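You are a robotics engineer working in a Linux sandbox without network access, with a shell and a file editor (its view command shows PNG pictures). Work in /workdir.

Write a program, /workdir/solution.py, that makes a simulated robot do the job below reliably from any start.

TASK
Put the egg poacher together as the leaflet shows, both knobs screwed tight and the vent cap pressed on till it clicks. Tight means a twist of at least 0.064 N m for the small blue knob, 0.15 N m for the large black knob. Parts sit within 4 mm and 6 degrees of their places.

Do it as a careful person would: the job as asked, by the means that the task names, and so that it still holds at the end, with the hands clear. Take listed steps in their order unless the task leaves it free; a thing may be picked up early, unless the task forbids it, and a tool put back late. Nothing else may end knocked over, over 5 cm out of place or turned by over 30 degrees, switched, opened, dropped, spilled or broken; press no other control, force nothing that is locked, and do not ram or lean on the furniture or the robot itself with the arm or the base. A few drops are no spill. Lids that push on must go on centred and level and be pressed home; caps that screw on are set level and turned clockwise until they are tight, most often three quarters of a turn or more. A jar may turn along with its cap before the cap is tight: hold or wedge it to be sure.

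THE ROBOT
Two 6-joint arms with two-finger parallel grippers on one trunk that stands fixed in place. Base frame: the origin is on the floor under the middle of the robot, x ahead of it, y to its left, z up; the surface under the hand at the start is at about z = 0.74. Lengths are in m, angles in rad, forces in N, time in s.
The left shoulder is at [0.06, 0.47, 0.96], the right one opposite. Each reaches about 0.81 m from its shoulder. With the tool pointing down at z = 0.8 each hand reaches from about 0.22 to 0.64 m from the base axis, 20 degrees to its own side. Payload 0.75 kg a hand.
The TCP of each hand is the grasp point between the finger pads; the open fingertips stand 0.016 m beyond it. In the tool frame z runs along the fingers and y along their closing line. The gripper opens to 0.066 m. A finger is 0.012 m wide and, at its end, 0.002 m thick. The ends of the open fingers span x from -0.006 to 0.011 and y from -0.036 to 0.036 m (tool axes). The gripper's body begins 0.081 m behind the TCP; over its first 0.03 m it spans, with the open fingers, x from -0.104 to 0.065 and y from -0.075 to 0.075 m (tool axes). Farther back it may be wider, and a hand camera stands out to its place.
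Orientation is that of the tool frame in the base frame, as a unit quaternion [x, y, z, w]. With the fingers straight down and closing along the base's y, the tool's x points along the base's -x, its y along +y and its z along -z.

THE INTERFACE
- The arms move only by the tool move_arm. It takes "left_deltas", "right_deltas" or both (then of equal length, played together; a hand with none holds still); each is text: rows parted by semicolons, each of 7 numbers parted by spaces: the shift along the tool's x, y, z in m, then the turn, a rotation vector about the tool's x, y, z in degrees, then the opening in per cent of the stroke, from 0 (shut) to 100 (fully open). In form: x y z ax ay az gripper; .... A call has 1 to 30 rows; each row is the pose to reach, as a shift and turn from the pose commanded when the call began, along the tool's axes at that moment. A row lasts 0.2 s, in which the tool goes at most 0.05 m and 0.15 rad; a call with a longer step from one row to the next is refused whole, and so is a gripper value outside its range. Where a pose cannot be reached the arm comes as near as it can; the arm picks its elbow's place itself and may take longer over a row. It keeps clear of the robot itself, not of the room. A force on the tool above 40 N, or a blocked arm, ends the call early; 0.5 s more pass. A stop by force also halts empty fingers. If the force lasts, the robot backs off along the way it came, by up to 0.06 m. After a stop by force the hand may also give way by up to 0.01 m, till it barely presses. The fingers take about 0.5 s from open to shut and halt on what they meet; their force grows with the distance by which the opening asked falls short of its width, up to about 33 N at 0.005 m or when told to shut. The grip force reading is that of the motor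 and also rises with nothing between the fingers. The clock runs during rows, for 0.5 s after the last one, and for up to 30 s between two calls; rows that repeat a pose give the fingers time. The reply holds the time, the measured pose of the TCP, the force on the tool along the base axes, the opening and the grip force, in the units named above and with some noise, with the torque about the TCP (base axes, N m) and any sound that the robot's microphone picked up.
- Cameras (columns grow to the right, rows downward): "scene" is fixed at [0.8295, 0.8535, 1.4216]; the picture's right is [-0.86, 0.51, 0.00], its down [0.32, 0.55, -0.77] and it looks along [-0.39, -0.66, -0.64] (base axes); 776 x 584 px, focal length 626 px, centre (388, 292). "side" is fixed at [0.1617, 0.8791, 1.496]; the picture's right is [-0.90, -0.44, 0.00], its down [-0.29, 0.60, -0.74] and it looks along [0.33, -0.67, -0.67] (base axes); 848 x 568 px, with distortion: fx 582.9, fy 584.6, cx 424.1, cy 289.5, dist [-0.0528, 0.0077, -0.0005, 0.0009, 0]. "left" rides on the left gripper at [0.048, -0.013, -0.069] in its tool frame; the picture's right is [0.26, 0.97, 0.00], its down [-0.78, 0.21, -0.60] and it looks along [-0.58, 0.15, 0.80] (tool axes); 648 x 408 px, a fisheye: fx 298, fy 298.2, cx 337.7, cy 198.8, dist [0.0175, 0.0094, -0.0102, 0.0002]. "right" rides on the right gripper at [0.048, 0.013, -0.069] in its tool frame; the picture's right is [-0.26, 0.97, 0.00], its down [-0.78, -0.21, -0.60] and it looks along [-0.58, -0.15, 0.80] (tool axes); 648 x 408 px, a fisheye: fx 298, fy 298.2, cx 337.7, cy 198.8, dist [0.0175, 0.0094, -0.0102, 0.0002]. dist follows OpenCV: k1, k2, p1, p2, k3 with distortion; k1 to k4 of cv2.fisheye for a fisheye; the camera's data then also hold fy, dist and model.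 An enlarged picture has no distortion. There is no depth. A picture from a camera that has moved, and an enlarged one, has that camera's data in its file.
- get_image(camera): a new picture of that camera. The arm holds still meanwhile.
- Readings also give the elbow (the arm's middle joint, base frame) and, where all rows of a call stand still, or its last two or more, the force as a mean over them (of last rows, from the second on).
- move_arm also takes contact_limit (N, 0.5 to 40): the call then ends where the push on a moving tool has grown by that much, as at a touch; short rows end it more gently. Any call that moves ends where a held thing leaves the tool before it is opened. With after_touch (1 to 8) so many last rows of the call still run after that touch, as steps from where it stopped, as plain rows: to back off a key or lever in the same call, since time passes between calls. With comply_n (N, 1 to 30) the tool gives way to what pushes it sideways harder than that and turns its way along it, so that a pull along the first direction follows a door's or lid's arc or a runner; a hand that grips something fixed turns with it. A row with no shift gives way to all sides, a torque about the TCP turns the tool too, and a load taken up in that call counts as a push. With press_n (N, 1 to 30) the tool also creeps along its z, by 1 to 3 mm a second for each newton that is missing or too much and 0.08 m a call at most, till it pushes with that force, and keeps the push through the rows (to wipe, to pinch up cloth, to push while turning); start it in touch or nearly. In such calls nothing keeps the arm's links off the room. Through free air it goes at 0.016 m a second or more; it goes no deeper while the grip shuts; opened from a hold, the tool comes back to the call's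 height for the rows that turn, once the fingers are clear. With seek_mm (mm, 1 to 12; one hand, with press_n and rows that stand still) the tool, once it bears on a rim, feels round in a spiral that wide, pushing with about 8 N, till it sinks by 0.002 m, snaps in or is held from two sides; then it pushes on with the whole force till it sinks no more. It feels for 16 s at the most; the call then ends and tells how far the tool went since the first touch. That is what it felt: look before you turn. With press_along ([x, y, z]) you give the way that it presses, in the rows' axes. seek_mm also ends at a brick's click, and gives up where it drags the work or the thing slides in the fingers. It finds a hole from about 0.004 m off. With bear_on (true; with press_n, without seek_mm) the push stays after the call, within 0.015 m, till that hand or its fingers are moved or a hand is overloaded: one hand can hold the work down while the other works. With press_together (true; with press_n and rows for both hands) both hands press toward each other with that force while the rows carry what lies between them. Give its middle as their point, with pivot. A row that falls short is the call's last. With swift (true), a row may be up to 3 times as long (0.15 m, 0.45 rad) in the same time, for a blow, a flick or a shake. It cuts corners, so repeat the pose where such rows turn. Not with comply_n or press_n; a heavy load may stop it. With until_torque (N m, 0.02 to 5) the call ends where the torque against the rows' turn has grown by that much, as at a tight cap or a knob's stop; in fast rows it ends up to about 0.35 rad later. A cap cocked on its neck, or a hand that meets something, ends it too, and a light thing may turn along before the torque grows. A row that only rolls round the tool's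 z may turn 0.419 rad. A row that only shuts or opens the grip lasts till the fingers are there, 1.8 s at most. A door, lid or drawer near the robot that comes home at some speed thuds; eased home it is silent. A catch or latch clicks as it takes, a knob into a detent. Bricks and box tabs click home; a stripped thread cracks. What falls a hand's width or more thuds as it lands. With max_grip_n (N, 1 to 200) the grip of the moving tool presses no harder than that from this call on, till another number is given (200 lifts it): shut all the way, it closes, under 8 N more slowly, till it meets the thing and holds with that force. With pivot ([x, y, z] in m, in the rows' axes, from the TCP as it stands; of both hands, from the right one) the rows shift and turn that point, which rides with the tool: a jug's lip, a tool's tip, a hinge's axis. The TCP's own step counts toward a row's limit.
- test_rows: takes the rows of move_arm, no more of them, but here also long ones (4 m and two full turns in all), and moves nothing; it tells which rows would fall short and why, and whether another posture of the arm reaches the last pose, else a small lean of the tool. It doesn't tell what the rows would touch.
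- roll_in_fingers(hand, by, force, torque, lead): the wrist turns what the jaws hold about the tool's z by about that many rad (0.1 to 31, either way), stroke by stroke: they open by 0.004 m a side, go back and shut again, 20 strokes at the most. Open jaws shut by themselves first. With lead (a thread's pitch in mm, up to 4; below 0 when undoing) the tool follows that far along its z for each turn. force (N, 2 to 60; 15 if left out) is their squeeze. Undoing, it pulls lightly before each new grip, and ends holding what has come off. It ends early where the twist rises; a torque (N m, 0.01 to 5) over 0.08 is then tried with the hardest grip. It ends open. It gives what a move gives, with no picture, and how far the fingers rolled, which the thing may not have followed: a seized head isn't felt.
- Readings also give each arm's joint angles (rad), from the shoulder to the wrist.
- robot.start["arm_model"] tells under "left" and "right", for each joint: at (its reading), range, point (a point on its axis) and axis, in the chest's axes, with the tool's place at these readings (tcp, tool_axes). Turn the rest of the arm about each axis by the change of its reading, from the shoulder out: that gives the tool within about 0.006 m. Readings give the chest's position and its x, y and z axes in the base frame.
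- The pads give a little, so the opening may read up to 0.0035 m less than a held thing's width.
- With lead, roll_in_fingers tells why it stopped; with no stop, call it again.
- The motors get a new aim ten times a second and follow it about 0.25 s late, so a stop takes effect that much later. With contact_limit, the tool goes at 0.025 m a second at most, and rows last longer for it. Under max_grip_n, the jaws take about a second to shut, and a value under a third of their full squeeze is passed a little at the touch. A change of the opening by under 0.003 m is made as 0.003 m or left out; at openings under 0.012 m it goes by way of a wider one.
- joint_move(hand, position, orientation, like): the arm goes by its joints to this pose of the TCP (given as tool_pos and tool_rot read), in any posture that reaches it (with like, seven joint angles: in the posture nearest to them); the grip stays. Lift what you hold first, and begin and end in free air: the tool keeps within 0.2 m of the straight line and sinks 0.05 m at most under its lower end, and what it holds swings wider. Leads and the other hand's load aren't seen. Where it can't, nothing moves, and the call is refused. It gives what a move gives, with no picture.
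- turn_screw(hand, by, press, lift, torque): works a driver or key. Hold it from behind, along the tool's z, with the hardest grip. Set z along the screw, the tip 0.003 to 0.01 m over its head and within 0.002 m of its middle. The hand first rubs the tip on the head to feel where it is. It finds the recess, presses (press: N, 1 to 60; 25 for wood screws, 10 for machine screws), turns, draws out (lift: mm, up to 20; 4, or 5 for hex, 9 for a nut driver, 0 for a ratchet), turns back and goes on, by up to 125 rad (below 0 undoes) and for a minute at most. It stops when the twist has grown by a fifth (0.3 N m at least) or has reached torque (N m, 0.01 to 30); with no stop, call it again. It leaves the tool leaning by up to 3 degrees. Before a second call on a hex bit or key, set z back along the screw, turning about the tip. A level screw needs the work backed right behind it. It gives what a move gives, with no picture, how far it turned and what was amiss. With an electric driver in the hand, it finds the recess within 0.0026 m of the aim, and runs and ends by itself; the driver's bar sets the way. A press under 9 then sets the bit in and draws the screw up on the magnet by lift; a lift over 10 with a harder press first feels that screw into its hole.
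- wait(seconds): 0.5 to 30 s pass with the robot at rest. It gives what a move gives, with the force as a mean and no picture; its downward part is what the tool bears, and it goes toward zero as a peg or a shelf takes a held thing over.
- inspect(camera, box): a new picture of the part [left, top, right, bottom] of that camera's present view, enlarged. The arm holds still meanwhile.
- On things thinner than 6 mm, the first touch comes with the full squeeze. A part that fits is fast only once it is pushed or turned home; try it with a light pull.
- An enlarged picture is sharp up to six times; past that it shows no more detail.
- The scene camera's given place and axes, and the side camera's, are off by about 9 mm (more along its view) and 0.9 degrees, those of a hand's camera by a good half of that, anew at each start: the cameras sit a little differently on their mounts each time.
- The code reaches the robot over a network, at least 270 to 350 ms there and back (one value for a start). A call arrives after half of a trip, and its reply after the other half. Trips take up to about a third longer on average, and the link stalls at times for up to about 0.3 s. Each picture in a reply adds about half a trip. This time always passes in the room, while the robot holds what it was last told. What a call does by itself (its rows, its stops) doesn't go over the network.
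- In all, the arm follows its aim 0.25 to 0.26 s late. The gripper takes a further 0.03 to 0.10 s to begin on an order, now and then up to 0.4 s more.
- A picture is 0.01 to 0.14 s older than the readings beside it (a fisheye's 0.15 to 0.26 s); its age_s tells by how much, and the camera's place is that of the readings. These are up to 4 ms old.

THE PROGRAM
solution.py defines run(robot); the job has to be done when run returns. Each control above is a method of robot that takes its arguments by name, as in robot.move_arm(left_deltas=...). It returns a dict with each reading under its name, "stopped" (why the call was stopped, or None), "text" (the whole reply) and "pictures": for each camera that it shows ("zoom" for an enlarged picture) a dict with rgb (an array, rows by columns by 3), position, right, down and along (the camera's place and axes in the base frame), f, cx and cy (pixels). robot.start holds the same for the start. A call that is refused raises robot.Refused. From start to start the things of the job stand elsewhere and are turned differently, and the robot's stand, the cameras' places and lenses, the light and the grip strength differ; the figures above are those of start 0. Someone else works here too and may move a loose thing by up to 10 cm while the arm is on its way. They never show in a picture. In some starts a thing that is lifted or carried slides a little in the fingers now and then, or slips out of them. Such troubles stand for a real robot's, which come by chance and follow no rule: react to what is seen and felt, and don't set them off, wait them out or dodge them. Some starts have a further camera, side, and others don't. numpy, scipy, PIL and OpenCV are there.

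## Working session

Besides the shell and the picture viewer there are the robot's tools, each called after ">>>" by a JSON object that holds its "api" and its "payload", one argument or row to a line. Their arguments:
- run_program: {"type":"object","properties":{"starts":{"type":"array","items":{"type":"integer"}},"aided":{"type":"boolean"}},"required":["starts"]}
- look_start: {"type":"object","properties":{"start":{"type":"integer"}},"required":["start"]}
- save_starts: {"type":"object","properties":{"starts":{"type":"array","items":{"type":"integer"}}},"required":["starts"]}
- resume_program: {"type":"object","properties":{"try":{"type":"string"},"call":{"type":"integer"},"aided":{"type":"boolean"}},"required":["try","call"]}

Start 0 reads:
time_s: 0.0
left_tool_pos: [0.3637, 0.2072, 1.0044]
left_tool_rot: [0.001, 1.0, 0.004, -0.004]
left_force: [1.2, -0.2, -1.3]
left_ft_torque: [-0.01, -0.04, 0.03]
left_opening: 0.066
left_grip_force: 0.0
left_joint angles: [0.714, 0.161, 0.0, 1.552, 0.0, 1.442, 0.712]
left_elbow: [0.1412, 0.4001, 1.2469]
right_tool_pos: [0.3982, -0.1272, 0.9654]
right_tool_rot: [0.0, 1.0, -0.005, -0.005]
right_force: [-0.3, -1.0, -1.0]
right_ft_torque: [-0.01, -0.03, 0.01]
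right_opening: 0.066
right_grip_force: 0.0
right_joint angles: [0.792, 0.463, 0.0, 1.232, 0.0, 1.463, 0.791]
right_elbow: [0.191, -0.3369, 1.202]
chest position: [-0.0, 0.0001, 0.96]
chest axes: [[1.0, -0.0004, 0.0], [0.0004, 1.0, 0.0], [0.0, 0.0, 1.0]]
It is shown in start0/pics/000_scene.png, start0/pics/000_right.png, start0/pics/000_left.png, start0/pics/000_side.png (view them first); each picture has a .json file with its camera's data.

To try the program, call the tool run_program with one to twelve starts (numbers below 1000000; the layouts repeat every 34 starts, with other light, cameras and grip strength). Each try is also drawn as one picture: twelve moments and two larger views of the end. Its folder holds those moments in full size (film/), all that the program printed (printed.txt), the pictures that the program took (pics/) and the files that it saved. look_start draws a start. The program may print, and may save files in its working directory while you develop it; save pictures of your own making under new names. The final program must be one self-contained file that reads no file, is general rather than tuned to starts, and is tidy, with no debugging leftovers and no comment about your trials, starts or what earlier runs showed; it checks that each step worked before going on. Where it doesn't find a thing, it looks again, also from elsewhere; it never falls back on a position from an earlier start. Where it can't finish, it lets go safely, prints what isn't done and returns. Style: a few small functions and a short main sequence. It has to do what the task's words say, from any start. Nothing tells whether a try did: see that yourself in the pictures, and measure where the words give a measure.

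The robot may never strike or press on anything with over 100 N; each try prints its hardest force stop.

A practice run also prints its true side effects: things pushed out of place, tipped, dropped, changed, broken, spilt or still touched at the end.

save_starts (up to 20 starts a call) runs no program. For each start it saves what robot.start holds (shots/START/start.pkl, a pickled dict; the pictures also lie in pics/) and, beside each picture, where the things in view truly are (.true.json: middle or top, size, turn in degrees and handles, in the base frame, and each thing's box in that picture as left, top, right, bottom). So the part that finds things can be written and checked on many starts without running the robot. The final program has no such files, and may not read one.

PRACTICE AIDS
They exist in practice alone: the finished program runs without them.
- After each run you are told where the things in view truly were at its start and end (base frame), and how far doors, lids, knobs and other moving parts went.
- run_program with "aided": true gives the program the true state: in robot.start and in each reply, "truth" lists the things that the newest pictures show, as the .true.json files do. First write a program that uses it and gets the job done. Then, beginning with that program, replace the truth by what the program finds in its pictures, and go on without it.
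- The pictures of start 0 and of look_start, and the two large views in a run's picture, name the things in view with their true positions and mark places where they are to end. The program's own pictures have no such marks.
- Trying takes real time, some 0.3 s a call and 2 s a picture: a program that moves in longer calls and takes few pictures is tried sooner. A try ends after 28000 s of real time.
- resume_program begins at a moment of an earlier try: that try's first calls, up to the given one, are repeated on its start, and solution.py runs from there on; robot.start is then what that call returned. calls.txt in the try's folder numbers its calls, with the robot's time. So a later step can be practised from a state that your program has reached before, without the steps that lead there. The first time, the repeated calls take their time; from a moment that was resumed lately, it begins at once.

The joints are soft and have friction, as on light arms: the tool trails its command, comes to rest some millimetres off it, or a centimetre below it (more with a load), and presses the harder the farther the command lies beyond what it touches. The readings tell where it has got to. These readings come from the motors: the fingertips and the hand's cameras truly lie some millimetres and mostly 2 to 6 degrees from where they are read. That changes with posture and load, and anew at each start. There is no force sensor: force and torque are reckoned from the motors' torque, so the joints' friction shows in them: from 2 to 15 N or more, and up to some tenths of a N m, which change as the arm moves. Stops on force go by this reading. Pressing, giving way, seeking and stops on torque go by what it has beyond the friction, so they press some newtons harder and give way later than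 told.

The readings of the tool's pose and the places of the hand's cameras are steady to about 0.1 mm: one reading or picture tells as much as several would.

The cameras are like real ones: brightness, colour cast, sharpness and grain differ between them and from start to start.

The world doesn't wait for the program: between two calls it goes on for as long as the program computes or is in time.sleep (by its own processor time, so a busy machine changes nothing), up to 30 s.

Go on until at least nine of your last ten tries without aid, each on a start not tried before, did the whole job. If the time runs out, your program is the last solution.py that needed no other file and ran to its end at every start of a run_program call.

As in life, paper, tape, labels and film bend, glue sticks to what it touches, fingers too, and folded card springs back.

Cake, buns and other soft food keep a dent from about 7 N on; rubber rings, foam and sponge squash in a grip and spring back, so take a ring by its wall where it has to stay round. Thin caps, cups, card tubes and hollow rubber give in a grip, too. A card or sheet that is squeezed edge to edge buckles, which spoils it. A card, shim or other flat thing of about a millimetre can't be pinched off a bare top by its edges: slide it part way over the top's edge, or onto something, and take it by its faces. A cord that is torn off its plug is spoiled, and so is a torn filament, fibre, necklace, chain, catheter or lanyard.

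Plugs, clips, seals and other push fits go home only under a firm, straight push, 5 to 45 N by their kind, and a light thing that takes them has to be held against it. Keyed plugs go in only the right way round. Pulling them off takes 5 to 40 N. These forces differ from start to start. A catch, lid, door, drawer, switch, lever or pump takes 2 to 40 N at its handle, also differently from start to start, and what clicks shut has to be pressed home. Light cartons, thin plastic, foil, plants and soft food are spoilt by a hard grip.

```bash
cd /workdir; ls -laR . | head -60; nproc; free -g; python3 -V; python3 -c "import cv2, scipy, numpy; print(cv2.__version__, scipy.__version__, numpy.__version__)"; pip list 2>/dev/null
```

```text
.:
total 16
drwxr-xr-x  4 agent agent 4096 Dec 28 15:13 .
drwxr-xr-x 22 root  root  4096 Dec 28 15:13 ..
drwxr-xr-x  2 agent agent 4096 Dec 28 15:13 pics
drwxr-xr-x  3 agent agent 4096 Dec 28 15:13 start0

./pics:
total 8
drwxr-xr-x 2 agent agent 4096 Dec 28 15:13 .
drwxr-xr-x 4 agent agent 4096 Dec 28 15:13 ..

./start0:
total 12
drwxr-xr-x 3 agent agent 4096 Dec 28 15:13 .
drwxr-xr-x 4 agent agent 4096 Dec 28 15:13 ..
drwxr-xr-x 2 agent agent 4096 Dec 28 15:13 pics

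./start0/pics:
total 1916
drwxr-xr-x 2 agent agent   4096 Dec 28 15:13 .
drwxr-xr-x 3 agent agent   4096 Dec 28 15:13 ..
-rw-r--r-- 1 agent agent    271 Jan  1  1970 000_left.json
-rw-r--r-- 1 agent agent 305455 Jan  1  1970 000_left.png
-rw-r--r-- 1 agent agent    277 Jan  1  1970 000_right.json
-rw-r--r-- 1 agent agent 313668 Jan  1  1970 000_right.png
-rw-r--r-- 1 agent agent    197 Jan  1  1970 000_scene.json
-rw-r--r-- 1 agent agent 723662 Jan  1  1970 000_scene.png
-rw-r--r-- 1 agent agent    277 Jan  1  1970 000_side.json
-rw-r--r-- 1 agent agent 589271 Jan  1  1970 000_side.png
2
               total        used        free      shared  buff/cache   available
Mem:               3           0           3           0           0           3
Swap:              0           0           0
Python 3.13.15
4.12.0 1.16.1 2.3.5
```

View /workdir/start0/pics/000_scene.png

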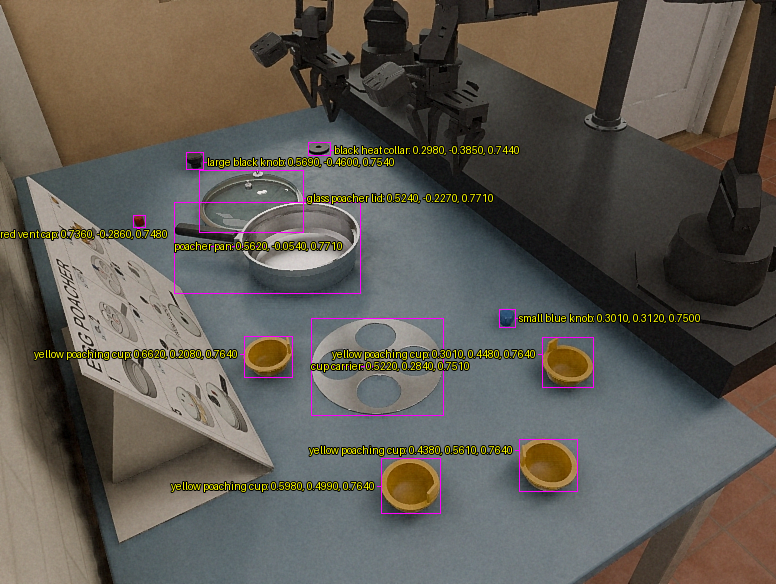

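View /workdir/start0/pics/000_side.png

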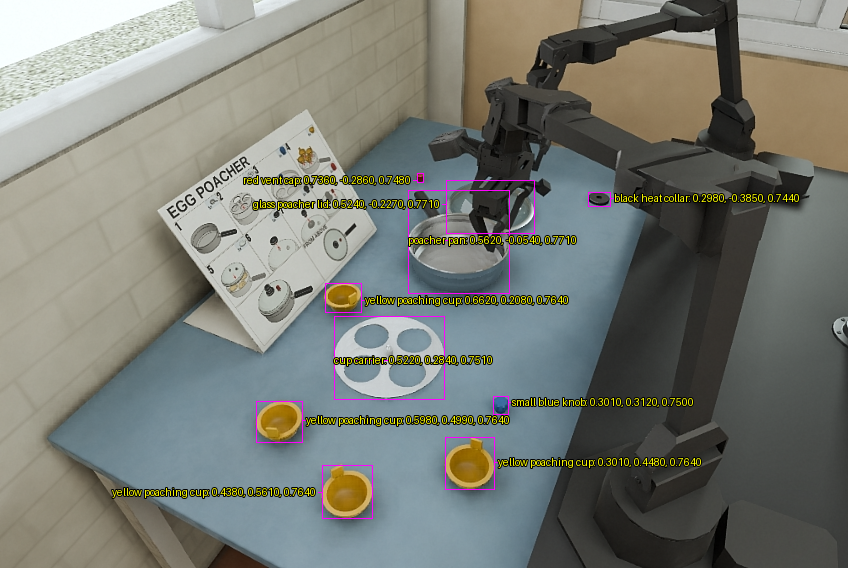

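View /workdir/start0/pics/000_left.png

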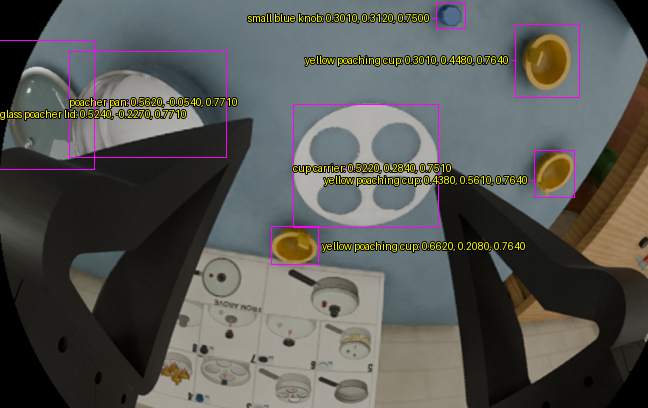

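View /workdir/start0/pics/000_right.png

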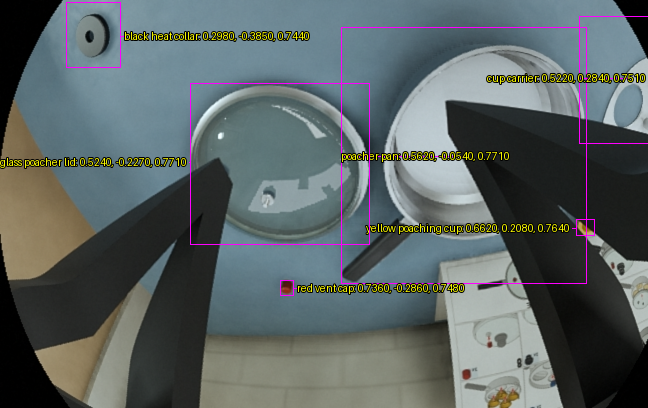

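>>> {"api": "save_starts", "payload": {
  "starts": [0,1,2,3,4,5,6,7,8,9,10,11,12,13,14,15,16,17,18,19]
}}

```text
shots/0: start.pkl, pics/000_scene.true.json, pics/000_right.true.json, pics/000_left.true.json, pics/000_side.true.json
shots/1: start.pkl, pics/000_scene.true.json, pics/000_right.true.json, pics/000_left.true.json, pics/000_side.true.json
shots/2: start.pkl, pics/000_scene.true.json, pics/000_right.true.json, pics/000_left.true.json, pics/000_side.true.json
shots/3: start.pkl, pics/000_scene.true.json, pics/000_right.true.json, pics/000_left.true.json, pics/000_side.true.json
shots/4: start.pkl, pics/000_scene.true.json, pics/000_right.true.json, pics/000_left.true.json, pics/000_side.true.json
shots/5: start.pkl, pics/000_scene.true.json, pics/000_right.true.json, pics/000_left.true.json, pics/000_side.true.json
shots/6: start.pkl, pics/000_scene.true.json, pics/000_right.true.json, pics/000_left.true.json, pics/000_side.true.json
shots/7: start.pkl, pics/000_scene.true.json, pics/000_right.true.json, pics/000_left.true.json, pics/000_side.true.json
shots/8: start.pkl, pics/000_scene.true.json, pics/000_right.true.json, pics/000_left.true.json, pics/000_side.true.json
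shots/9: start.pkl, pics/000_scene.true.json, pics/000_right.true.json, pics/000_left.true.json, pics/000_side.true.json
shots/10: start.pkl, pics/000_scene.true.json, pics/000_right.true.json, pics/000_left.true.json, pics/000_side.true.json
shots/11: start.pkl, pics/000_scene.true.json, pics/000_right.true.json, pics/000_left.true.json, pics/000_side.true.json
shots/12: start.pkl, pics/000_scene.true.json, pics/000_right.true.json, pics/000_left.true.json, pics/000_side.true.json
shots/13: start.pkl, pics/000_scene.true.json, pics/000_right.true.json, pics/000_left.true.json, pics/000_side.true.json
shots/14: start.pkl, pics/000_scene.true.json, pics/000_right.true.json, pics/000_left.true.json, pics/000_side.true.json
shots/15: start.pkl, pics/000_scene.true.json, pics/000_right.true.json, pics/000_left.true.json, pics/000_side.true.json
shots/16: start.pkl, pics/000_scene.true.json, pics/000_right.true.json, pics/000_left.true.json, pics/000_side.true.json
shots/17: start.pkl, pics/000_scene.true.json, pics/000_right.true.json, pics/000_left.true.json, pics/000_side.true.json
shots/18: start.pkl, pics/000_scene.true.json, pics/000_right.true.json, pics/000_left.true.json, pics/000_side.true.json
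shots/19: start.pkl, pics/000_scene.true.json, pics/000_right.true.json, pics/000_left.true.json, pics/000_side.true.json
```

```bash
cd /workdir; cat start0/pics/*.json; echo; ls shots shots/0 shots/0/pics; cat shots/0/pics/000_scene.true.json
```

```text
{"position": [0.317, 0.1947, 1.0742], "right": [-0.2551, 0.9669, 0.0098], "down": [0.7822, 0.2004, 0.59], "along": [0.5685, 0.1582, -0.8074], "f": 298.0, "cx": 337.7, "cy": 198.8, "fy": 298.2, "dist": [0.0175, 0.0094, -0.0102, 0.0002], "model": "fisheye", "age_s": 0.187}{"position": [0.3513, -0.1143, 1.0351], "right": [0.2559, 0.9666, -0.0133], "down": [0.7827, -0.1991, 0.5897], "along": [0.5674, -0.1614, -0.8075], "f": 298.0, "cx": 337.7, "cy": 198.8, "fy": 298.2, "dist": [0.0175, 0.0094, -0.0102, 0.0002], "model": "fisheye", "age_s": 0.169}{"position": [0.8295, 0.8535, 1.4216], "right": [-0.8613, 0.5081, 0.0], "down": [0.3236, 0.5485, -0.771], "along": [-0.3918, -0.6641, -0.6368], "f": 625.8, "cx": 388.0, "cy": 292.0, "age_s": 0.042}{"position": [0.1617, 0.8791, 1.496], "right": [-0.8992, -0.4376, 0.0], "down": [-0.2921, 0.6001, -0.7447], "along": [0.3259, -0.6696, -0.6674], "f": 582.9, "cx": 424.1, "cy": 289.5, "fy": 584.6, "dist": [-0.0528, 0.0077, -0.0005, 0.0009, 0], "model": "radial", "age_s": 0.023}
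shots:
0
1
10
11
12
13
14
15
16
17
18
19
2
3
4
5
6
7
8
9

shots/0:
pics
start.pkl

shots/0/pics:
000_left.json
000_left.png
000_left.true.json
000_right.json
000_right.png
000_right.true.json
000_scene.json
000_scene.png
000_scene.true.json
000_side.json
000_side.png
000_side.true.json
{"time_s": 0.0, "things": [{"name": "poacher pan", "centre": [0.562, -0.054, 0.771], "size": [0.349, 0.208, 0.062], "yaw": -44.0, "tilt": 0, "foot_top_z": [0.74, 0.802], "box": [174, 202, 360, 293]}, {"name": "cup carrier", "centre": [0.522, 0.284, 0.751], "size": [0.196, 0.196, 0.023], "yaw": -72.0, "tilt": 0, "foot_top_z": [0.74, 0.763], "box": [311, 318, 443, 415]}, {"name": "yellow poaching cup", "centre": [0.301, 0.448, 0.764], "size": [0.07, 0.07, 0.049], "yaw": -86.0, "tilt": 0, "foot_top_z": [0.74, 0.789], "box": [542, 337, 593, 387]}, {"name": "yellow poaching cup", "centre": [0.438, 0.561, 0.764], "size": [0.07, 0.07, 0.049], "yaw": -35.0, "tilt": 0, "foot_top_z": [0.74, 0.789], "box": [519, 439, 577, 491]}, {"name": "yellow poaching cup", "centre": [0.598, 0.499, 0.764], "size": [0.07, 0.07, 0.049], "yaw": 111.0, "tilt": 0, "foot_top_z": [0.74, 0.789], "box": [381, 458, 440, 513]}, {"name": "yellow poaching cup", "centre": [0.662, 0.208, 0.764], "size": [0.07, 0.07, 0.049], "yaw": 161.0, "tilt": 0, "foot_top_z": [0.74, 0.789], "box": [244, 336, 292, 377]}, {"name": "glass poacher lid", "centre": [0.524, -0.227, 0.771], "size": [0.208, 0.208, 0.062], "yaw": -130.0, "tilt": 0, "foot_top_z": [0.74, 0.802], "box": [199, 170, 303, 232]}, {"name": "black heat collar", "centre": [0.298, -0.385, 0.744], "size": [0.05, 0.05, 0.008], "yaw": -69.0, "tilt": 0, "foot_top_z": [0.74, 0.748], "box": [308, 142, 330, 155]}, {"name": "small blue knob", "centre": [0.301, 0.312, 0.75], "size": [0.024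, 0.024, 0.021], "yaw": -117.0, "tilt": 0, "foot_top_z": [0.74, 0.761], "box": [499, 309, 515, 327]}, {"name": "large black knob", "centre": [0.569, -0.46, 0.754], "size": [0.036, 0.036, 0.029], "yaw": -161.0, "tilt": 0, "foot_top_z": [0.74, 0.769], "box": [186, 152, 203, 169]}, {"name": "red vent cap", "centre": [0.736, -0.286, 0.748], "size": [0.018, 0.018, 0.017], "yaw": 10.0, "tilt": 0, "foot_top_z": [0.74, 0.757], "box": [133, 215, 145, 227]}]}
```

>>> {"api": "save_starts", "payload": {
  "starts": [20,21,22,23,24,25,26,27,28,29,30,31,32,33]
}}

```text
shots/20: start.pkl, pics/000_scene.true.json, pics/000_right.true.json, pics/000_left.true.json, pics/000_side.true.json
shots/21: start.pkl, pics/000_scene.true.json, pics/000_right.true.json, pics/000_left.true.json, pics/000_side.true.json
shots/22: start.pkl, pics/000_scene.true.json, pics/000_right.true.json, pics/000_left.true.json, pics/000_side.true.json
shots/23: start.pkl, pics/000_scene.true.json, pics/000_right.true.json, pics/000_left.true.json, pics/000_side.true.json
shots/24: start.pkl, pics/000_scene.true.json, pics/000_right.true.json, pics/000_left.true.json, pics/000_side.true.json
shots/25: start.pkl, pics/000_scene.true.json, pics/000_right.true.json, pics/000_left.true.json, pics/000_side.true.json
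shots/26: start.pkl, pics/000_scene.true.json, pics/000_right.true.json, pics/000_left.true.json, pics/000_side.true.json
shots/27: start.pkl, pics/000_scene.true.json, pics/000_right.true.json, pics/000_left.true.json, pics/000_side.true.json
shots/28: start.pkl, pics/000_scene.true.json, pics/000_right.true.json, pics/000_left.true.json, pics/000_side.true.json
shots/29: start.pkl, pics/000_scene.true.json, pics/000_right.true.json, pics/000_left.true.json, pics/000_side.true.json
shots/30: start.pkl, pics/000_scene.true.json, pics/000_right.true.json, pics/000_left.true.json, pics/000_side.true.json
shots/31: start.pkl, pics/000_scene.true.json, pics/000_right.true.json, pics/000_left.true.json, pics/000_side.true.json
shots/32: start.pkl, pics/000_scene.true.json, pics/000_right.true.json, pics/000_left.true.json, pics/000_side.true.json
shots/33: start.pkl, pics/000_scene.true.json, pics/000_right.true.json, pics/000_left.true.json, pics/000_side.true.json
```

```bash
cd /workdir; cat > /tmp/a.py <<'E'
import pickle, json, numpy as np
s=pickle.load(open('shots/0/start.pkl','rb'))
def show(d,ind=0):
    for k,v in d.items():
        if isinstance(v,dict):
            print(' '*ind+str(k)+':'); show(v,ind+2)
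        elif isinstance(v,np.ndarray): print(' '*ind+str(k),v.shape,v.dtype)
        else: print(' '*ind+str(k),repr(v)[:1800])
show(s)
E
python3 /tmp/a.py
```

```text
stopped None
text 'time_s: 0.0\nleft_tool_pos: [0.3637, 0.2072, 1.0044]\nleft_tool_rot: [0.001, 1.0, 0.004, -0.004]\nleft_force: [1.2, -0.2, -1.3]\nleft_ft_torque: [-0.01, -0.04, 0.03]\nleft_opening: 0.066\nleft_grip_force: 0.0\nleft_joint angles: [0.714, 0.161, 0.0, 1.552, 0.0, 1.442, 0.712]\nleft_elbow: [0.1412, 0.4001, 1.2469]\nright_tool_pos: [0.3982, -0.1272, 0.9654]\nright_tool_rot: [0.0, 1.0, -0.005, -0.005]\nright_force: [-0.3, -1.0, -1.0]\nright_ft_torque: [-0.01, -0.03, 0.01]\nright_opening: 0.066\nright_grip_force: 0.0\nright_joint angles: [0.792, 0.463, 0.0, 1.232, 0.0, 1.463, 0.791]\nright_elbow: [0.191, -0.3369, 1.202]\nchest position: [-0.0, 0.0001, 0.96]\nchest axes: [[1.0, -0.0004, 0.0], [0.0004, 1.0, 0.0], [0.0, 0.0, 1.0]]'
time_s 0.0
left_tool_pos [0.3637, 0.2072, 1.0044]
left_tool_rot [0.001, 1.0, 0.004, -0.004]
left_force [1.2, -0.2, -1.3]
left_ft_torque [-0.01, -0.04, 0.03]
left_opening 0.066
left_grip_force 0.0
left_joint angles [0.714, 0.161, 0.0, 1.552, 0.0, 1.442, 0.712]
left_elbow [0.1412, 0.4001, 1.2469]
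right_tool_pos [0.3982, -0.1272, 0.9654]
right_tool_rot [0.0, 1.0, -0.005, -0.005]
right_force [-0.3, -1.0, -1.0]
right_ft_torque [-0.01, -0.03, 0.01]
right_opening 0.066
right_grip_force 0.0
right_joint angles [0.792, 0.463, 0.0, 1.232, 0.0, 1.463, 0.791]
right_elbow [0.191, -0.3369, 1.202]
chest position [-0.0, 0.0001, 0.96]
chest axes [[1.0, -0.0004, 0.0], [0.0004, 1.0, 0.0], [0.0, 0.0, 1.0]]
pictures:
  scene:
    position (3,) float64
    right (3,) float64
    down (3,) float64
    along (3,) float64
    f 625.8
    cx 388.0
    cy 292.0
    age_s 0.042
    rgb (584, 776, 3) uint8
  right:
    position (3,) float64
    right (3,) float64
    down (3,) float64
    along (3,) float64
    f 298.0
    cx 337.7
    cy 198.8
    fy 298.2
    dist (4,) float64
    model 'fisheye'
    age_s 0.169
    rgb (408, 648, 3) uint8
  left:
    position (3,) float64
    right (3,) float64
    down (3,) float64
    along (3,) float64
    f 298.0
    cx 337.7
    cy 198.8
    fy 298.2
    dist (4,) float64
    model 'fisheye'
    age_s 0.187
    rgb (408, 648, 3) uint8
  side:
    position (3,) float64
    right (3,) float64
    down (3,) float64
    along (3,) float64
    f 582.9
    cx 424.1
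    cy 289.5
    fy 584.6
    dist (5,) float64
    model 'radial'
    age_s 0.023
    rgb (568, 848, 3) uint8
arm_model:
  left:
    at [0.71332, 0.16144, 0.0, 1.5516, 0.00052, 1.44112, 0.71157]
    range [[-3.05433, 3.05433], [-1.81514, 1.22173], [0.0, 0.0], [0.03491, 3.10669], [-3.05433, 3.05433], [-1.8326, 2.19911], [-3.05433, 3.05433]]
    point [[0.06, 0.47, -0.048], [0.06, 0.47, 0.0], [0.06, 0.47, 0.0], [0.1409, 0.4, 0.2865], [0.2906, 0.2704, 0.2582], [0.3655, 0.2057, 0.244], [0.3644, 0.2065, 0.1393]]
    axis [[0.0, 0.0, -1.0], [0.6544, 0.7562, 0.0], [0.0, 0.0, 0.0], [0.6544, 0.7562, 0.0], [-0.7486, 0.6478, 0.1417], [0.6543, 0.7562, -0.0005], [0.0098, -0.0078, 0.9999]]
    slides [False, False, False, False, False, False, False]
    tcp [0.3636, 0.2072, 0.0443]
    tool_axes [[-1.0, 0.0008, 0.009], [0.0009, 1.0, 0.0078], [-0.009, 0.0078, -0.9999]]
  right:
    at [0.7922, 0.46181, 0.0, 1.23203, 0.0007, 1.46276, 0.79151]
    range [[-3.05433, 3.05433], [-1.81514, 1.22173], [0.0, 0.0], [0.03491, 3.10669], [-3.05433, 3.05433], [-1.8326, 2.19911], [-3.05433, 3.05433]]
    point [[0.06, -0.47, -0.0481], [0.06, -0.47, 0.0], [0.06, -0.47, 0.0], [0.1913, -0.3369, 0.242], [0.3307, -0.1956, 0.2175], [0.4004, -0.1249, 0.2052], [0.3992, -0.126, 0.1005]]
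    axis [[0.0, 0.0, 1.0], [-0.7119, 0.7023, 0.0], [0.0, 0.0, 0.0], [-0.7119, 0.7023, 0.0], [0.697, 0.7065, -0.1228], [-0.7119, 0.7023, 0.0006], [-0.0111, -0.0104, -0.9999]]
    slides [False, False, False, False, False, False, False]
    tcp [0.3983, -0.127, 0.0055]
    tool_axes [[-0.9999, 0.0001, 0.0103], [0.0, 0.9999, -0.0104], [-0.0103, -0.0104, -0.9999]]
```

```bash
cd /workdir; cat > /tmp/a.py <<'E'
import pickle, json, numpy as np, cv2
ims=[]
for i in range(34):
    s=pickle.load(open(f'shots/{i}/start.pkl','rb'))
    P=s['pictures']
    print(i, list(P), [P[k]['rgb'].shape[:2] for k in P], 'scene',np.round(P['scene']['position'],2), 'side', np.round(P['side']['position'],2) if 'side' in P else None, s['left_tool_pos'], s['right_tool_pos'], s['chest position'])
    im=cv2.resize(P['scene']['rgb'][:,:,::-1],(582,438),interpolation=cv2.INTER_AREA).copy()
    cv2.putText(im,str(i),(5,25),0,0.9,(0,255,255),2)
    ims.append(im)
ims+= [np.zeros_like(ims[0])]*2
for k in range(4):
    m=np.vstack([np.hstack(ims[k*9+r*3:k*9+r*3+3]) for r in range(3)])
    cv2.imwrite(f'/tmp/m{k}.png',m)
E
python3 /tmp/a.py
```

```text
0 ['scene', 'right', 'left', 'side'] [(584, 776), (408, 648), (408, 648), (568, 848)] scene [0.83 0.85 1.42] side [0.16 0.88 1.5 ] [0.3637, 0.2072, 1.0044] [0.3982, -0.1272, 0.9654] [-0.0, 0.0001, 0.96]
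1 ['scene', 'right', 'left', 'side'] [(584, 776), (408, 648), (408, 648), (568, 848)] scene [ 0.09 -0.6   1.69] side [-0.11  0.6   1.69] [0.3667, 0.2893, 0.998] [0.3483, -0.064, 1.0111] [-0.0001, 0.0001, 0.9602]
2 ['scene', 'right', 'left', 'side'] [(584, 776), (408, 648), (408, 648), (568, 848)] scene [0.35 0.81 1.44] side [-0.48  1.65  2.09] [0.3447, 0.0834, 1.0374] [0.3234, -0.1437, 1.0426] [0.0001, 0.0, 0.96]
3 ['scene', 'right', 'left', 'side'] [(584, 776), (408, 648), (408, 648), (568, 848)] scene [ 0.04 -0.46  1.74] side [0.02 0.74 1.99] [0.3194, 0.1525, 1.051] [0.3235, -0.1446, 1.0259] [-0.0001, 0.0002, 0.9599]
4 ['scene', 'right', 'left', 'side'] [(584, 776), (408, 648), (408, 648), (568, 848)] scene [0.28 0.83 1.48] side [0.78 1.44 1.87] [0.3917, 0.1473, 0.9665] [0.3723, -0.1908, 1.0209] [0.0002, 0.0001, 0.9601]
5 ['scene', 'right', 'left', 'side'] [(584, 776), (408, 648), (408, 648), (568, 848)] scene [0.19 0.48 1.78] side [0.86 0.31 1.78] [0.3341, 0.1165, 0.9885] [0.311, -0.1698, 1.0662] [0.0001, 0.0003, 0.9601]
6 ['scene', 'right', 'left', 'side'] [(584, 776), (408, 648), (408, 648), (568, 848)] scene [0.23 0.68 1.68] side [ 0.61 -0.71  1.61] [0.2733, 0.0976, 1.081] [0.3249, -0.1408, 1.025] [0.0, 0.0001, 0.9602]
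7 ['scene', 'right', 'left', 'side'] [(584, 776), (408, 648), (408, 648), (568, 848)] scene [0.29 0.57 1.63] side [ 0.86 -0.77  1.63] [0.3424, 0.0887, 0.9909] [0.3597, -0.2137, 1.0524] [-0.0001, 0.0, 0.96]
8 ['scene', 'right', 'left', 'side'] [(584, 776), (408, 648), (408, 648), (568, 848)] scene [-0.04  0.58  1.82] side [ 0.12 -0.53  1.82] [0.3326, 0.7113, 1.0542] [0.3934, -0.2228, 1.0225] [0.0, 0.0002, 0.9601]
9 ['scene', 'right', 'left', 'side'] [(584, 776), (408, 648), (408, 648), (568, 848)] scene [0.3  0.83 1.44] side [ 0.83 -0.6   1.65] [0.3224, 0.1475, 1.0379] [0.3314, -0.1251, 1.0489] [-0.0001, 0.0, 0.96]
10 ['scene', 'right', 'left', 'side'] [(584, 776), (408, 648), (408, 648), (568, 848)] scene [0.06 0.88 1.4 ] side [ 0.7  -0.48  1.7 ] [0.4734, 0.3426, 0.9991] [0.2843, -0.0572, 1.0501] [-0.0001, 0.0002, 0.96]
11 ['scene', 'right', 'left', 'side'] [(584, 776), (408, 648), (408, 648), (568, 848)] scene [-0.07  1.05  1.89] side [0.75 1.11 1.89] [0.329, 0.7131, 0.9885] [0.3673, -0.2, 1.0044] [-0.0002, 0.0002, 0.9599]
12 ['scene', 'right', 'left', 'side'] [(584, 776), (408, 648), (408, 648), (568, 848)] scene [0.74 0.79 1.51] side [-0.65  1.05  1.89] [0.3323, 0.1236, 1.0478] [0.4009, -0.2031, 1.0022] [-0.0001, -0.0, 0.9602]
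13 ['scene', 'right', 'left', 'side'] [(584, 776), (408, 648), (408, 648), (568, 848)] scene [0.16 0.84 1.42] side [-0.16  0.71  1.93] [0.3388, 0.1038, 1.0227] [0.2665, -0.1146, 1.0719] [-0.0001, -0.0001, 0.9602]
14 ['scene', 'right', 'left', 'side'] [(584, 776), (408, 648), (408, 648), (568, 848)] scene [-0.03  0.61  2.02] side [-0.05 -0.76  2.01] [0.3186, 0.1551, 1.0497] [0.3273, -0.135, 1.0032] [-0.0, -0.0001, 0.9599]
15 ['scene', 'right', 'left', 'side'] [(584, 776), (408, 648), (408, 648), (568, 848)] scene [0.77 0.99 1.53] side [-0.02  1.07  1.88] [0.3153, 0.7304, 1.0522] [0.2762, -0.0887, 1.0853] [0.0001, 0.0, 0.9599]
16 ['scene', 'right', 'left', 'side'] [(584, 776), (408, 648), (408, 648), (568, 848)] scene [0.78 0.44 1.76] side [ 0.   -0.57  1.71] [0.2816, 0.0692, 1.0783] [0.3721, -0.1909, 1.0042] [0.0, 0.0001, 0.9598]
17 ['scene', 'right', 'left', 'side'] [(584, 776), (408, 648), (408, 648), (568, 848)] scene [ 0.09 -0.57  1.7 ] side [0.2  0.72 1.72] [0.376, 0.1819, 0.9996] [0.3359, -0.1122, 1.0289] [0.0001, 0.0, 0.96]
18 ['scene', 'right', 'left', 'side'] [(584, 776), (408, 648), (408, 648), (568, 848)] scene [0.08 1.04 1.68] side [0.75 0.64 1.58] [0.3263, 0.1378, 1.0485] [0.3353, -0.1141, 1.035] [0.0001, -0.0, 0.9599]
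19 ['scene', 'right', 'left', 'side'] [(584, 776), (408, 648), (408, 648), (568, 848)] scene [-0.19  0.64  1.95] side [ 0.82 -0.38  1.68] [0.342, 0.2409, 1.0402] [0.3411, -0.0957, 1.012] [0.0, -0.0, 0.96]
20 ['scene', 'right', 'left', 'side'] [(584, 776), (408, 648), (408, 648), (568, 848)] scene [0.79 1.2  1.72] side [0.04 0.82 1.6 ] [0.3861, 0.2676, 1.0603] [0.3444, -0.0817, 0.9652] [-0.0, -0.0001, 0.9602]
21 ['scene', 'right', 'left', 'side'] [(584, 776), (408, 648), (408, 648), (568, 848)] scene [ 0.05 -0.81  1.7 ] side [0.02 0.34 1.75] [0.3505, 0.0525, 1.0286] [0.345, -0.3059, 1.0043] [0.0, -0.0003, 0.96]
22 ['scene', 'right', 'left', 'side'] [(584, 776), (408, 648), (408, 648), (568, 848)] scene [0.24 0.72 1.76] side [ 0.07 -0.62  2.05] [0.4321, 0.4077, 1.0528] [0.2891, -0.0193, 1.0457] [0.0, 0.0001, 0.9601]
23 ['scene', 'right', 'left', 'side'] [(584, 776), (408, 648), (408, 648), (568, 848)] scene [0.3  0.46 1.71] side [ 0.05 -0.85  2.05] [0.3534, 0.0054, 0.9639] [0.3627, -0.2579, 1.0744] [-0.0, 0.0002, 0.9601]
24 ['scene', 'right', 'left', 'side'] [(584, 776), (408, 648), (408, 648), (568, 848)] scene [0.08 0.78 1.7 ] side [ 0.03 -0.36  1.79] [0.315, 0.7309, 1.0589] [0.3293, -0.1296, 1.034] [-0.0001, 0.0001, 0.96]
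25 ['scene', 'right', 'left', 'side'] [(584, 776), (408, 648), (408, 648), (568, 848)] scene [-0.22  0.63  1.97] side [ 0.15 -0.65  1.66] [0.3655, 0.2024, 0.99] [0.3123, -0.167, 1.049] [0.0, 0.0, 0.96]
26 ['scene', 'right', 'left', 'side'] [(584, 776), (408, 648), (408, 648), (568, 848)] scene [0.57 0.78 1.48] side [ 0.12 -0.09  1.96] [0.3386, 0.1058, 1.0321] [0.3531, -0.2229, 0.9977] [0.0001, 0.0002, 0.9599]
27 ['scene', 'right', 'left', 'side'] [(584, 776), (408, 648), (408, 648), (568, 848)] scene [0.14 0.93 1.78] side [0.77 0.53 1.64] [0.2835, 0.0623, 1.0485] [0.3361, -0.2498, 1.0845] [-0.0001, 0.0001, 0.96]
28 ['scene', 'right', 'left', 'side'] [(584, 776), (408, 648), (408, 648), (568, 848)] scene [ 0.16 -0.68  1.66] side [0.77 0.95 1.86] [0.3131, 0.1668, 1.0463] [0.2704, -0.1049, 1.0688] [0.0002, -0.0001, 0.96]
29 ['scene', 'right', 'left', 'side'] [(584, 776), (408, 648), (408, 648), (568, 848)] scene [-0.47  0.98  2.24] side [-0.12  0.59  1.71] [0.3747, 0.6529, 1.041] [0.3904, -0.2396, 1.0387] [-0.0, -0.0, 0.9598]
30 ['scene', 'right', 'left', 'side'] [(584, 776), (408, 648), (408, 648), (568, 848)] scene [-0.06  0.77  1.93] side [0.73 1.06 1.67] [0.3306, 0.1271, 0.9881] [0.3041, -0.1819, 1.0748] [-0.0002, 0.0001, 0.96]
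31 ['scene', 'right', 'left', 'side'] [(584, 776), (408, 648), (408, 648), (568, 848)] scene [ 0.11 -0.81  1.75] side [0.1  0.81 2.01] [0.3169, 0.1582, 1.054] [0.3328, -0.7084, 0.9898] [-0.0003, 0.0, 0.9601]
32 ['scene', 'right', 'left', 'side'] [(584, 776), (408, 648), (408, 648), (568, 848)] scene [0.19 0.94 1.56] side [-0.49  1.27  2.  ] [0.3534, 0.2243, 1.0723] [0.3433, -0.0863, 1.0222] [0.0001, 0.0001, 0.9601]
33 ['scene', 'right', 'left', 'side'] [(584, 776), (408, 648), (408, 648), (568, 848)] scene [-0.08  1.03  2.28] side [0.13 0.6  1.71] [0.2703, 0.1057, 1.0817] [0.3396, -0.1001, 1.0426] [-0.0, 0.0001, 0.9601]
```

View /tmp/m0.png

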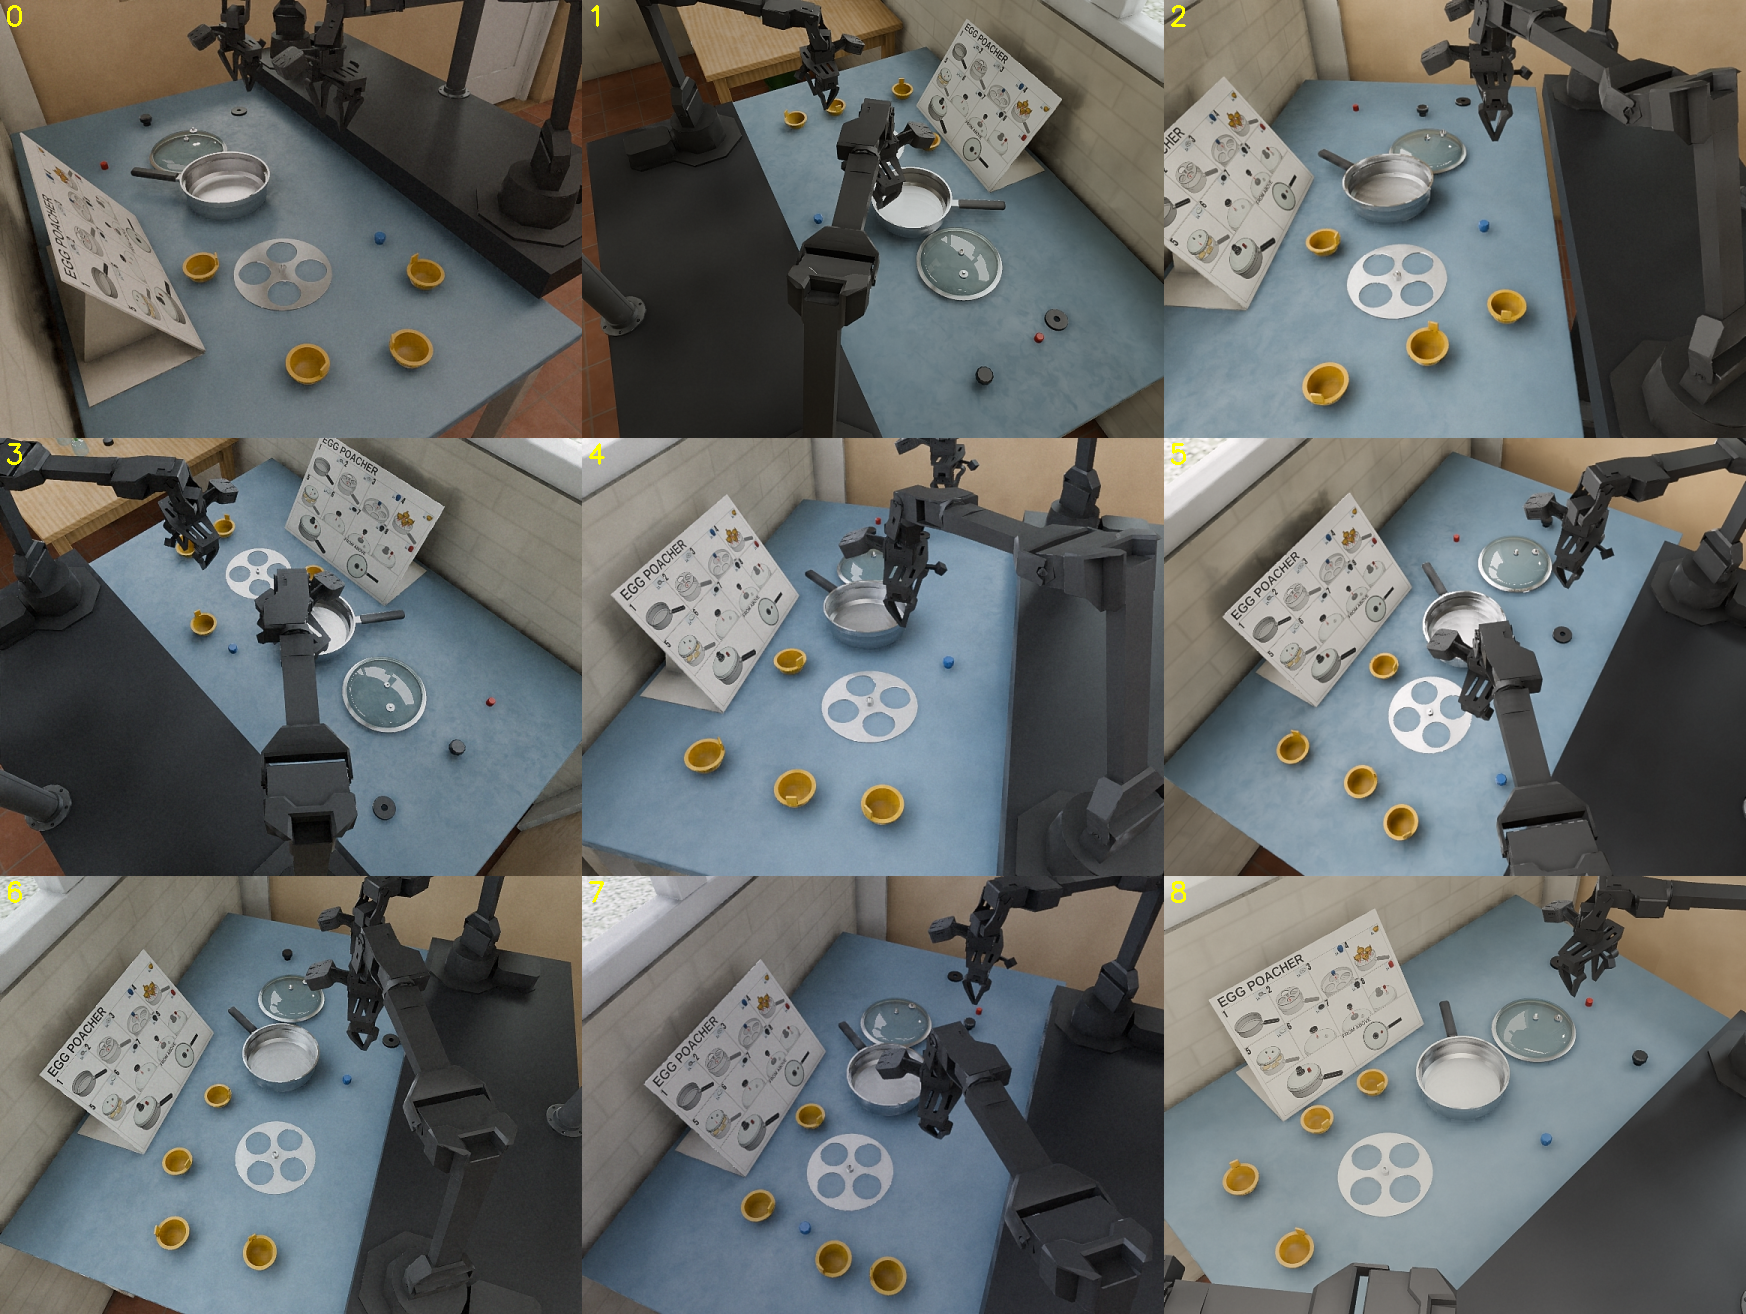

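```bash
cd /workdir; cat > /tmp/a.py <<'E'
import pickle, json, numpy as np, cv2,glob
from collections import defaultdict
D=defaultdict(list)
for i in range(34):
    seen={}
    for f in glob.glob(f'shots/{i}/pics/*.true.json'):
        for t in json.load(open(f))['things']:
            seen[(t['name'],tuple(t['centre']))]=t
    print(i,len(seen))
    for (n,c),t in seen.items(): D[n].append([i]+list(c)+[t['yaw']]+t['size'])
np.set_printoptions(precision=3,suppress=True,linewidth=200)
for n in D:
    a=np.array(D[n]); print(n,len(a)); print(' min',a.min(0)); print(' max',a.max(0))
for n in ['poacher pan','glass poacher lid','cup carrier']:
    print(n); print(np.array(D[n])[:,:5])
import matplotlib
E
python3 /tmp/a.py; cat shots/8/pics/000_scene.true.json
```

```text
0 11
1 11
2 11
3 11
4 11
5 11
6 11
7 11
8 11
9 11
10 12
11 11
12 11
13 11
14 11
15 11
16 11
17 11
18 11
19 11
20 11
21 11
22 11
23 11
24 11
25 11
26 11
27 11
28 11
29 11
30 11
31 11
32 11
33 11
poacher pan 34
 min [  0.      0.369  -0.276   0.771 -99.      0.349   0.208   0.062]
 max [ 33.      0.628   0.04    0.771 -24.      0.349   0.208   0.062]
cup carrier 34
 min [   0.       0.315    0.025    0.751 -180.       0.196    0.196    0.023]
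 max [ 33.      0.574   0.353   0.751 -41.      0.196   0.196   0.023]
yellow poaching cup 136
 min [   0.       0.291   -0.068    0.764 -179.       0.07     0.07     0.049]
 max [ 33.      0.777   0.592   0.764 180.      0.07    0.07    0.049]
glass poacher lid 34
 min [   0.       0.415   -0.445    0.771 -150.       0.208    0.208    0.062]
 max [ 33.      0.658  -0.149   0.771 -23.      0.208   0.208   0.062]
black heat collar 34
 min [   0.       0.22    -0.661    0.744 -159.       0.05     0.05     0.008]
 max [ 33.      0.751  -0.09    0.744 179.      0.05    0.05    0.008]
small blue knob 34
 min [   0.       0.265   -0.199    0.75  -172.       0.024    0.024    0.021]
 max [ 33.      0.681   0.318   0.75  152.      0.024   0.024   0.021]
large black knob 34
 min [   0.       0.271   -0.697    0.754 -176.       0.036    0.036    0.029]
 max [ 33.      0.762  -0.158   0.754 162.      0.036   0.036   0.029]
red vent cap 34
 min [   0.       0.257   -0.657    0.748 -166.       0.018    0.018    0.017]
 max [ 33.      0.755  -0.286   0.748 177.      0.018   0.018   0.017]
egg poacher leaflet 1
 min [ 10.      0.791   0.289   0.873 -86.      0.42    0.193   0.265]
 max [ 10.      0.791   0.289   0.873 -86.      0.42    0.193   0.265]
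poacher pan
[[  0.      0.562  -0.054   0.771 -44.   ]
 [  1.      0.563   0.017   0.771 -29.   ]
 [  2.      0.628  -0.109   0.771 -34.   ]
 [  3.      0.578  -0.059   0.771 -34.   ]
 [  4.      0.578  -0.11    0.771 -34.   ]
 [  5.      0.578  -0.16    0.771 -34.   ]
 [  6.      0.555  -0.062   0.771 -33.   ]
 [  7.      0.578  -0.176   0.771 -37.   ]
 [  8.      0.578  -0.059   0.771 -34.   ]
 [  9.      0.556  -0.086   0.771 -24.   ]
 [ 10.      0.369  -0.007   0.771 -99.   ]
 [ 11.      0.577  -0.11    0.771 -28.   ]
 [ 12.      0.566  -0.084   0.771 -38.   ]
 [ 13.      0.578  -0.059   0.771 -34.   ]
 [ 14.      0.578  -0.16    0.771 -34.   ]
 [ 15.      0.578  -0.06    0.771 -34.   ]
 [ 16.      0.486  -0.173   0.771 -35.   ]
 [ 17.      0.59   -0.033   0.771 -39.   ]
 [ 18.      0.578  -0.06    0.771 -34.   ]
 [ 19.      0.555   0.035   0.771 -32.   ]
 [ 20.      0.532  -0.017   0.771 -43.   ]
 [ 21.      0.56   -0.276   0.771 -32.   ]
 [ 22.      0.496   0.023   0.771 -41.   ]
 [ 23.      0.628  -0.227   0.771 -40.   ]
 [ 24.      0.56   -0.077   0.771 -30.   ]
 [ 25.      0.578  -0.059   0.771 -34.   ]
 [ 26.      0.578  -0.16    0.771 -34.   ]
 [ 27.      0.578  -0.19    0.771 -27.   ]
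 [ 28.      0.578  -0.06    0.771 -34.   ]
 [ 29.      0.578  -0.159   0.771 -34.   ]
 [ 30.      0.578  -0.16    0.771 -34.   ]
 [ 31.      0.628  -0.11    0.771 -34.   ]
 [ 32.      0.578   0.04    0.771 -34.   ]
 [ 33.      0.554  -0.093   0.771 -26.   ]]
glass poacher lid
[[   0.       0.524   -0.227    0.771 -130.   ]
 [   1.       0.528   -0.149    0.771 -116.   ]
 [   2.       0.503   -0.272    0.771 -134.   ]
 [   3.       0.52    -0.27     0.771 -130.   ]
 [   4.       0.567   -0.312    0.771 -112.   ]
 [   5.       0.517   -0.405    0.771 -140.   ]
 [   6.       0.552   -0.283    0.771 -128.   ]
 [   7.       0.583   -0.37     0.771 -125.   ]
 [   8.       0.52    -0.27     0.771 -130.   ]
 [   9.       0.557   -0.263    0.771 -127.   ]
 [  10.       0.658   -0.251    0.771  -23.   ]
 [  11.       0.594   -0.269    0.771 -138.   ]
 [  12.       0.574   -0.256    0.771 -148.   ]
 [  13.       0.542   -0.268    0.771 -139.   ]
 [  14.       0.584   -0.35     0.771 -110.   ]
 [  15.       0.506   -0.316    0.771 -133.   ]
 [  16.       0.501   -0.326    0.771 -116.   ]
 [  17.       0.483   -0.224    0.771 -121.   ]
 [  18.       0.546   -0.263    0.771 -129.   ]
 [  19.       0.563   -0.164    0.771 -125.   ]
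 [  20.       0.525   -0.172    0.771 -132.   ]
 [  21.       0.522   -0.445    0.771 -150.   ]
 [  22.       0.53    -0.153    0.771 -138.   ]
 [  23.       0.657   -0.425    0.771 -141.   ]
 [  24.       0.445   -0.246    0.771 -112.   ]
 [  25.       0.61    -0.286    0.771 -112.   ]
 [  26.       0.415   -0.292    0.771 -130.   ]
 [  27.       0.483   -0.364    0.771 -122.   ]
 [  28.       0.454   -0.275    0.771 -133.   ]
 [  29.       0.531   -0.361    0.771 -118.   ]
 [  30.       0.543   -0.382    0.771 -120.   ]
 [  31.       0.611   -0.272    0.771 -145.   ]
 [  32.       0.47    -0.159    0.771 -131.   ]
 [  33.       0.551   -0.279    0.771 -134.   ]]
cup carrier
[[   0.       0.522    0.284    0.751  -72.   ]
 [   1.       0.515    0.325    0.751  -70.   ]
 [   2.       0.512    0.183    0.751  -83.   ]
 [   3.       0.546    0.246    0.751  -83.   ]
 [   4.       0.448    0.183    0.751 -101.   ]
 [   5.       0.484    0.108    0.751  -89.   ]
 [   6.       0.419    0.248    0.751  -65.   ]
 [   7.       0.515    0.125    0.751  -70.   ]
 [   8.       0.473    0.253    0.751  -41.   ]
 [   9.       0.565    0.225    0.751  -70.   ]
 [  10.       0.515    0.325    0.751  -70.   ]
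 [  11.       0.567    0.238    0.751  -74.   ]
 [  12.       0.515    0.225    0.751  -70.   ]
 [  13.       0.5      0.219    0.751  -67.   ]
 [  14.       0.374    0.192    0.751 -180.   ]
 [  15.       0.435    0.184    0.751  -48.   ]
 [  16.       0.536    0.127    0.751  -71.   ]
 [  17.       0.565    0.275    0.751  -70.   ]
 [  18.       0.523    0.216    0.751  -66.   ]
 [  19.       0.315    0.353    0.751 -102.   ]
 [  20.       0.479    0.316    0.751  -82.   ]
 [  21.       0.515    0.025    0.751  -70.   ]
 [  22.       0.515    0.325    0.751  -70.   ]
 [  23.       0.574    0.076    0.751  -73.   ]
 [  24.       0.515    0.225    0.751  -70.   ]
 [  25.       0.44     0.212    0.751  -88.   ]
 [  26.       0.526    0.12     0.751  -71.   ]
 [  27.       0.509    0.127    0.751  -70.   ]
 [  28.       0.451    0.26     0.751  -78.   ]
 [  29.       0.408    0.178    0.751  -53.   ]
 [  30.       0.444    0.15     0.751  -60.   ]
 [  31.       0.554    0.198    0.751  -78.   ]
 [  32.       0.515    0.325    0.751  -70.   ]
 [  33.       0.528    0.231    0.751  -71.   ]]
{"time_s": 0.0, "things": [{"name": "poacher pan", "centre": [0.578, -0.059, 0.771], "size": [0.349, 0.208, 0.062], "yaw": -34.0, "tilt": 0, "foot_top_z": [0.74, 0.802], "box": [336, 166, 461, 325]}, {"name": "cup carrier", "centre": [0.473, 0.253, 0.751], "size": [0.196, 0.196, 0.023], "yaw": -41.0, "tilt": 0, "foot_top_z": [0.74, 0.763], "box": [232, 343, 358, 454]}, {"name": "yellow poaching cup", "centre": [0.456, 0.486, 0.764], "size": [0.07, 0.07, 0.049], "yaw": -60.0, "tilt": 0, "foot_top_z": [0.74, 0.789], "box": [149, 469, 200, 523]}, {"name": "yellow poaching cup", "centre": [0.652, 0.476, 0.764], "size": [0.07, 0.07, 0.049], "yaw": -16.0, "tilt": 0, "foot_top_z": [0.74, 0.789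], "box": [78, 378, 127, 426]}, {"name": "yellow poaching cup", "centre": [0.664, 0.28, 0.764], "size": [0.07, 0.07, 0.049], "yaw": -177.0, "tilt": 0, "foot_top_z": [0.74, 0.789], "box": [182, 306, 226, 344]}, {"name": "yellow poaching cup", "centre": [0.66, 0.129, 0.764], "size": [0.07, 0.07, 0.049], "yaw": 179.0, "tilt": 0, "foot_top_z": [0.74, 0.789], "box": [257, 257, 299, 293]}, {"name": "glass poacher lid", "centre": [0.52, -0.27, 0.771], "size": [0.208, 0.208, 0.062], "yaw": -130.0, "tilt": 0, "foot_top_z": [0.74, 0.802], "box": [437, 163, 549, 249]}, {"name": "black heat collar", "centre": [0.637, -0.514, 0.744], "size": [0.05, 0.05, 0.008], "yaw": -110.0, "tilt": 0, "foot_top_z": [0.74, 0.748], "box": [515, 106, 527, 125]}, {"name": "small blue knob", "centre": [0.29, -0.044, 0.75], "size": [0.024, 0.024, 0.021], "yaw": -110.0, "tilt": 0, "foot_top_z": [0.74, 0.761], "box": [502, 343, 518, 360]}, {"name": "large black knob", "centre": [0.281, -0.375, 0.754], "size": [0.036, 0.036, 0.029], "yaw": 76.0, "tilt": 0, "foot_top_z": [0.74, 0.769], "box": [624, 232, 646, 254]}, {"name": "red vent cap", "centre": [0.484, -0.447, 0.748], "size": [0.018, 0.018, 0.017], "yaw": 166.0, "tilt": 0, "foot_top_z": [0.74, 0.757], "box": [561, 162, 572, 175]}]}Traceback (most recent call last):
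  File "/tmp/a.py", line 16, in <module>
    import matplotlib
ModuleNotFoundError: No module named 'matplotlib'
```

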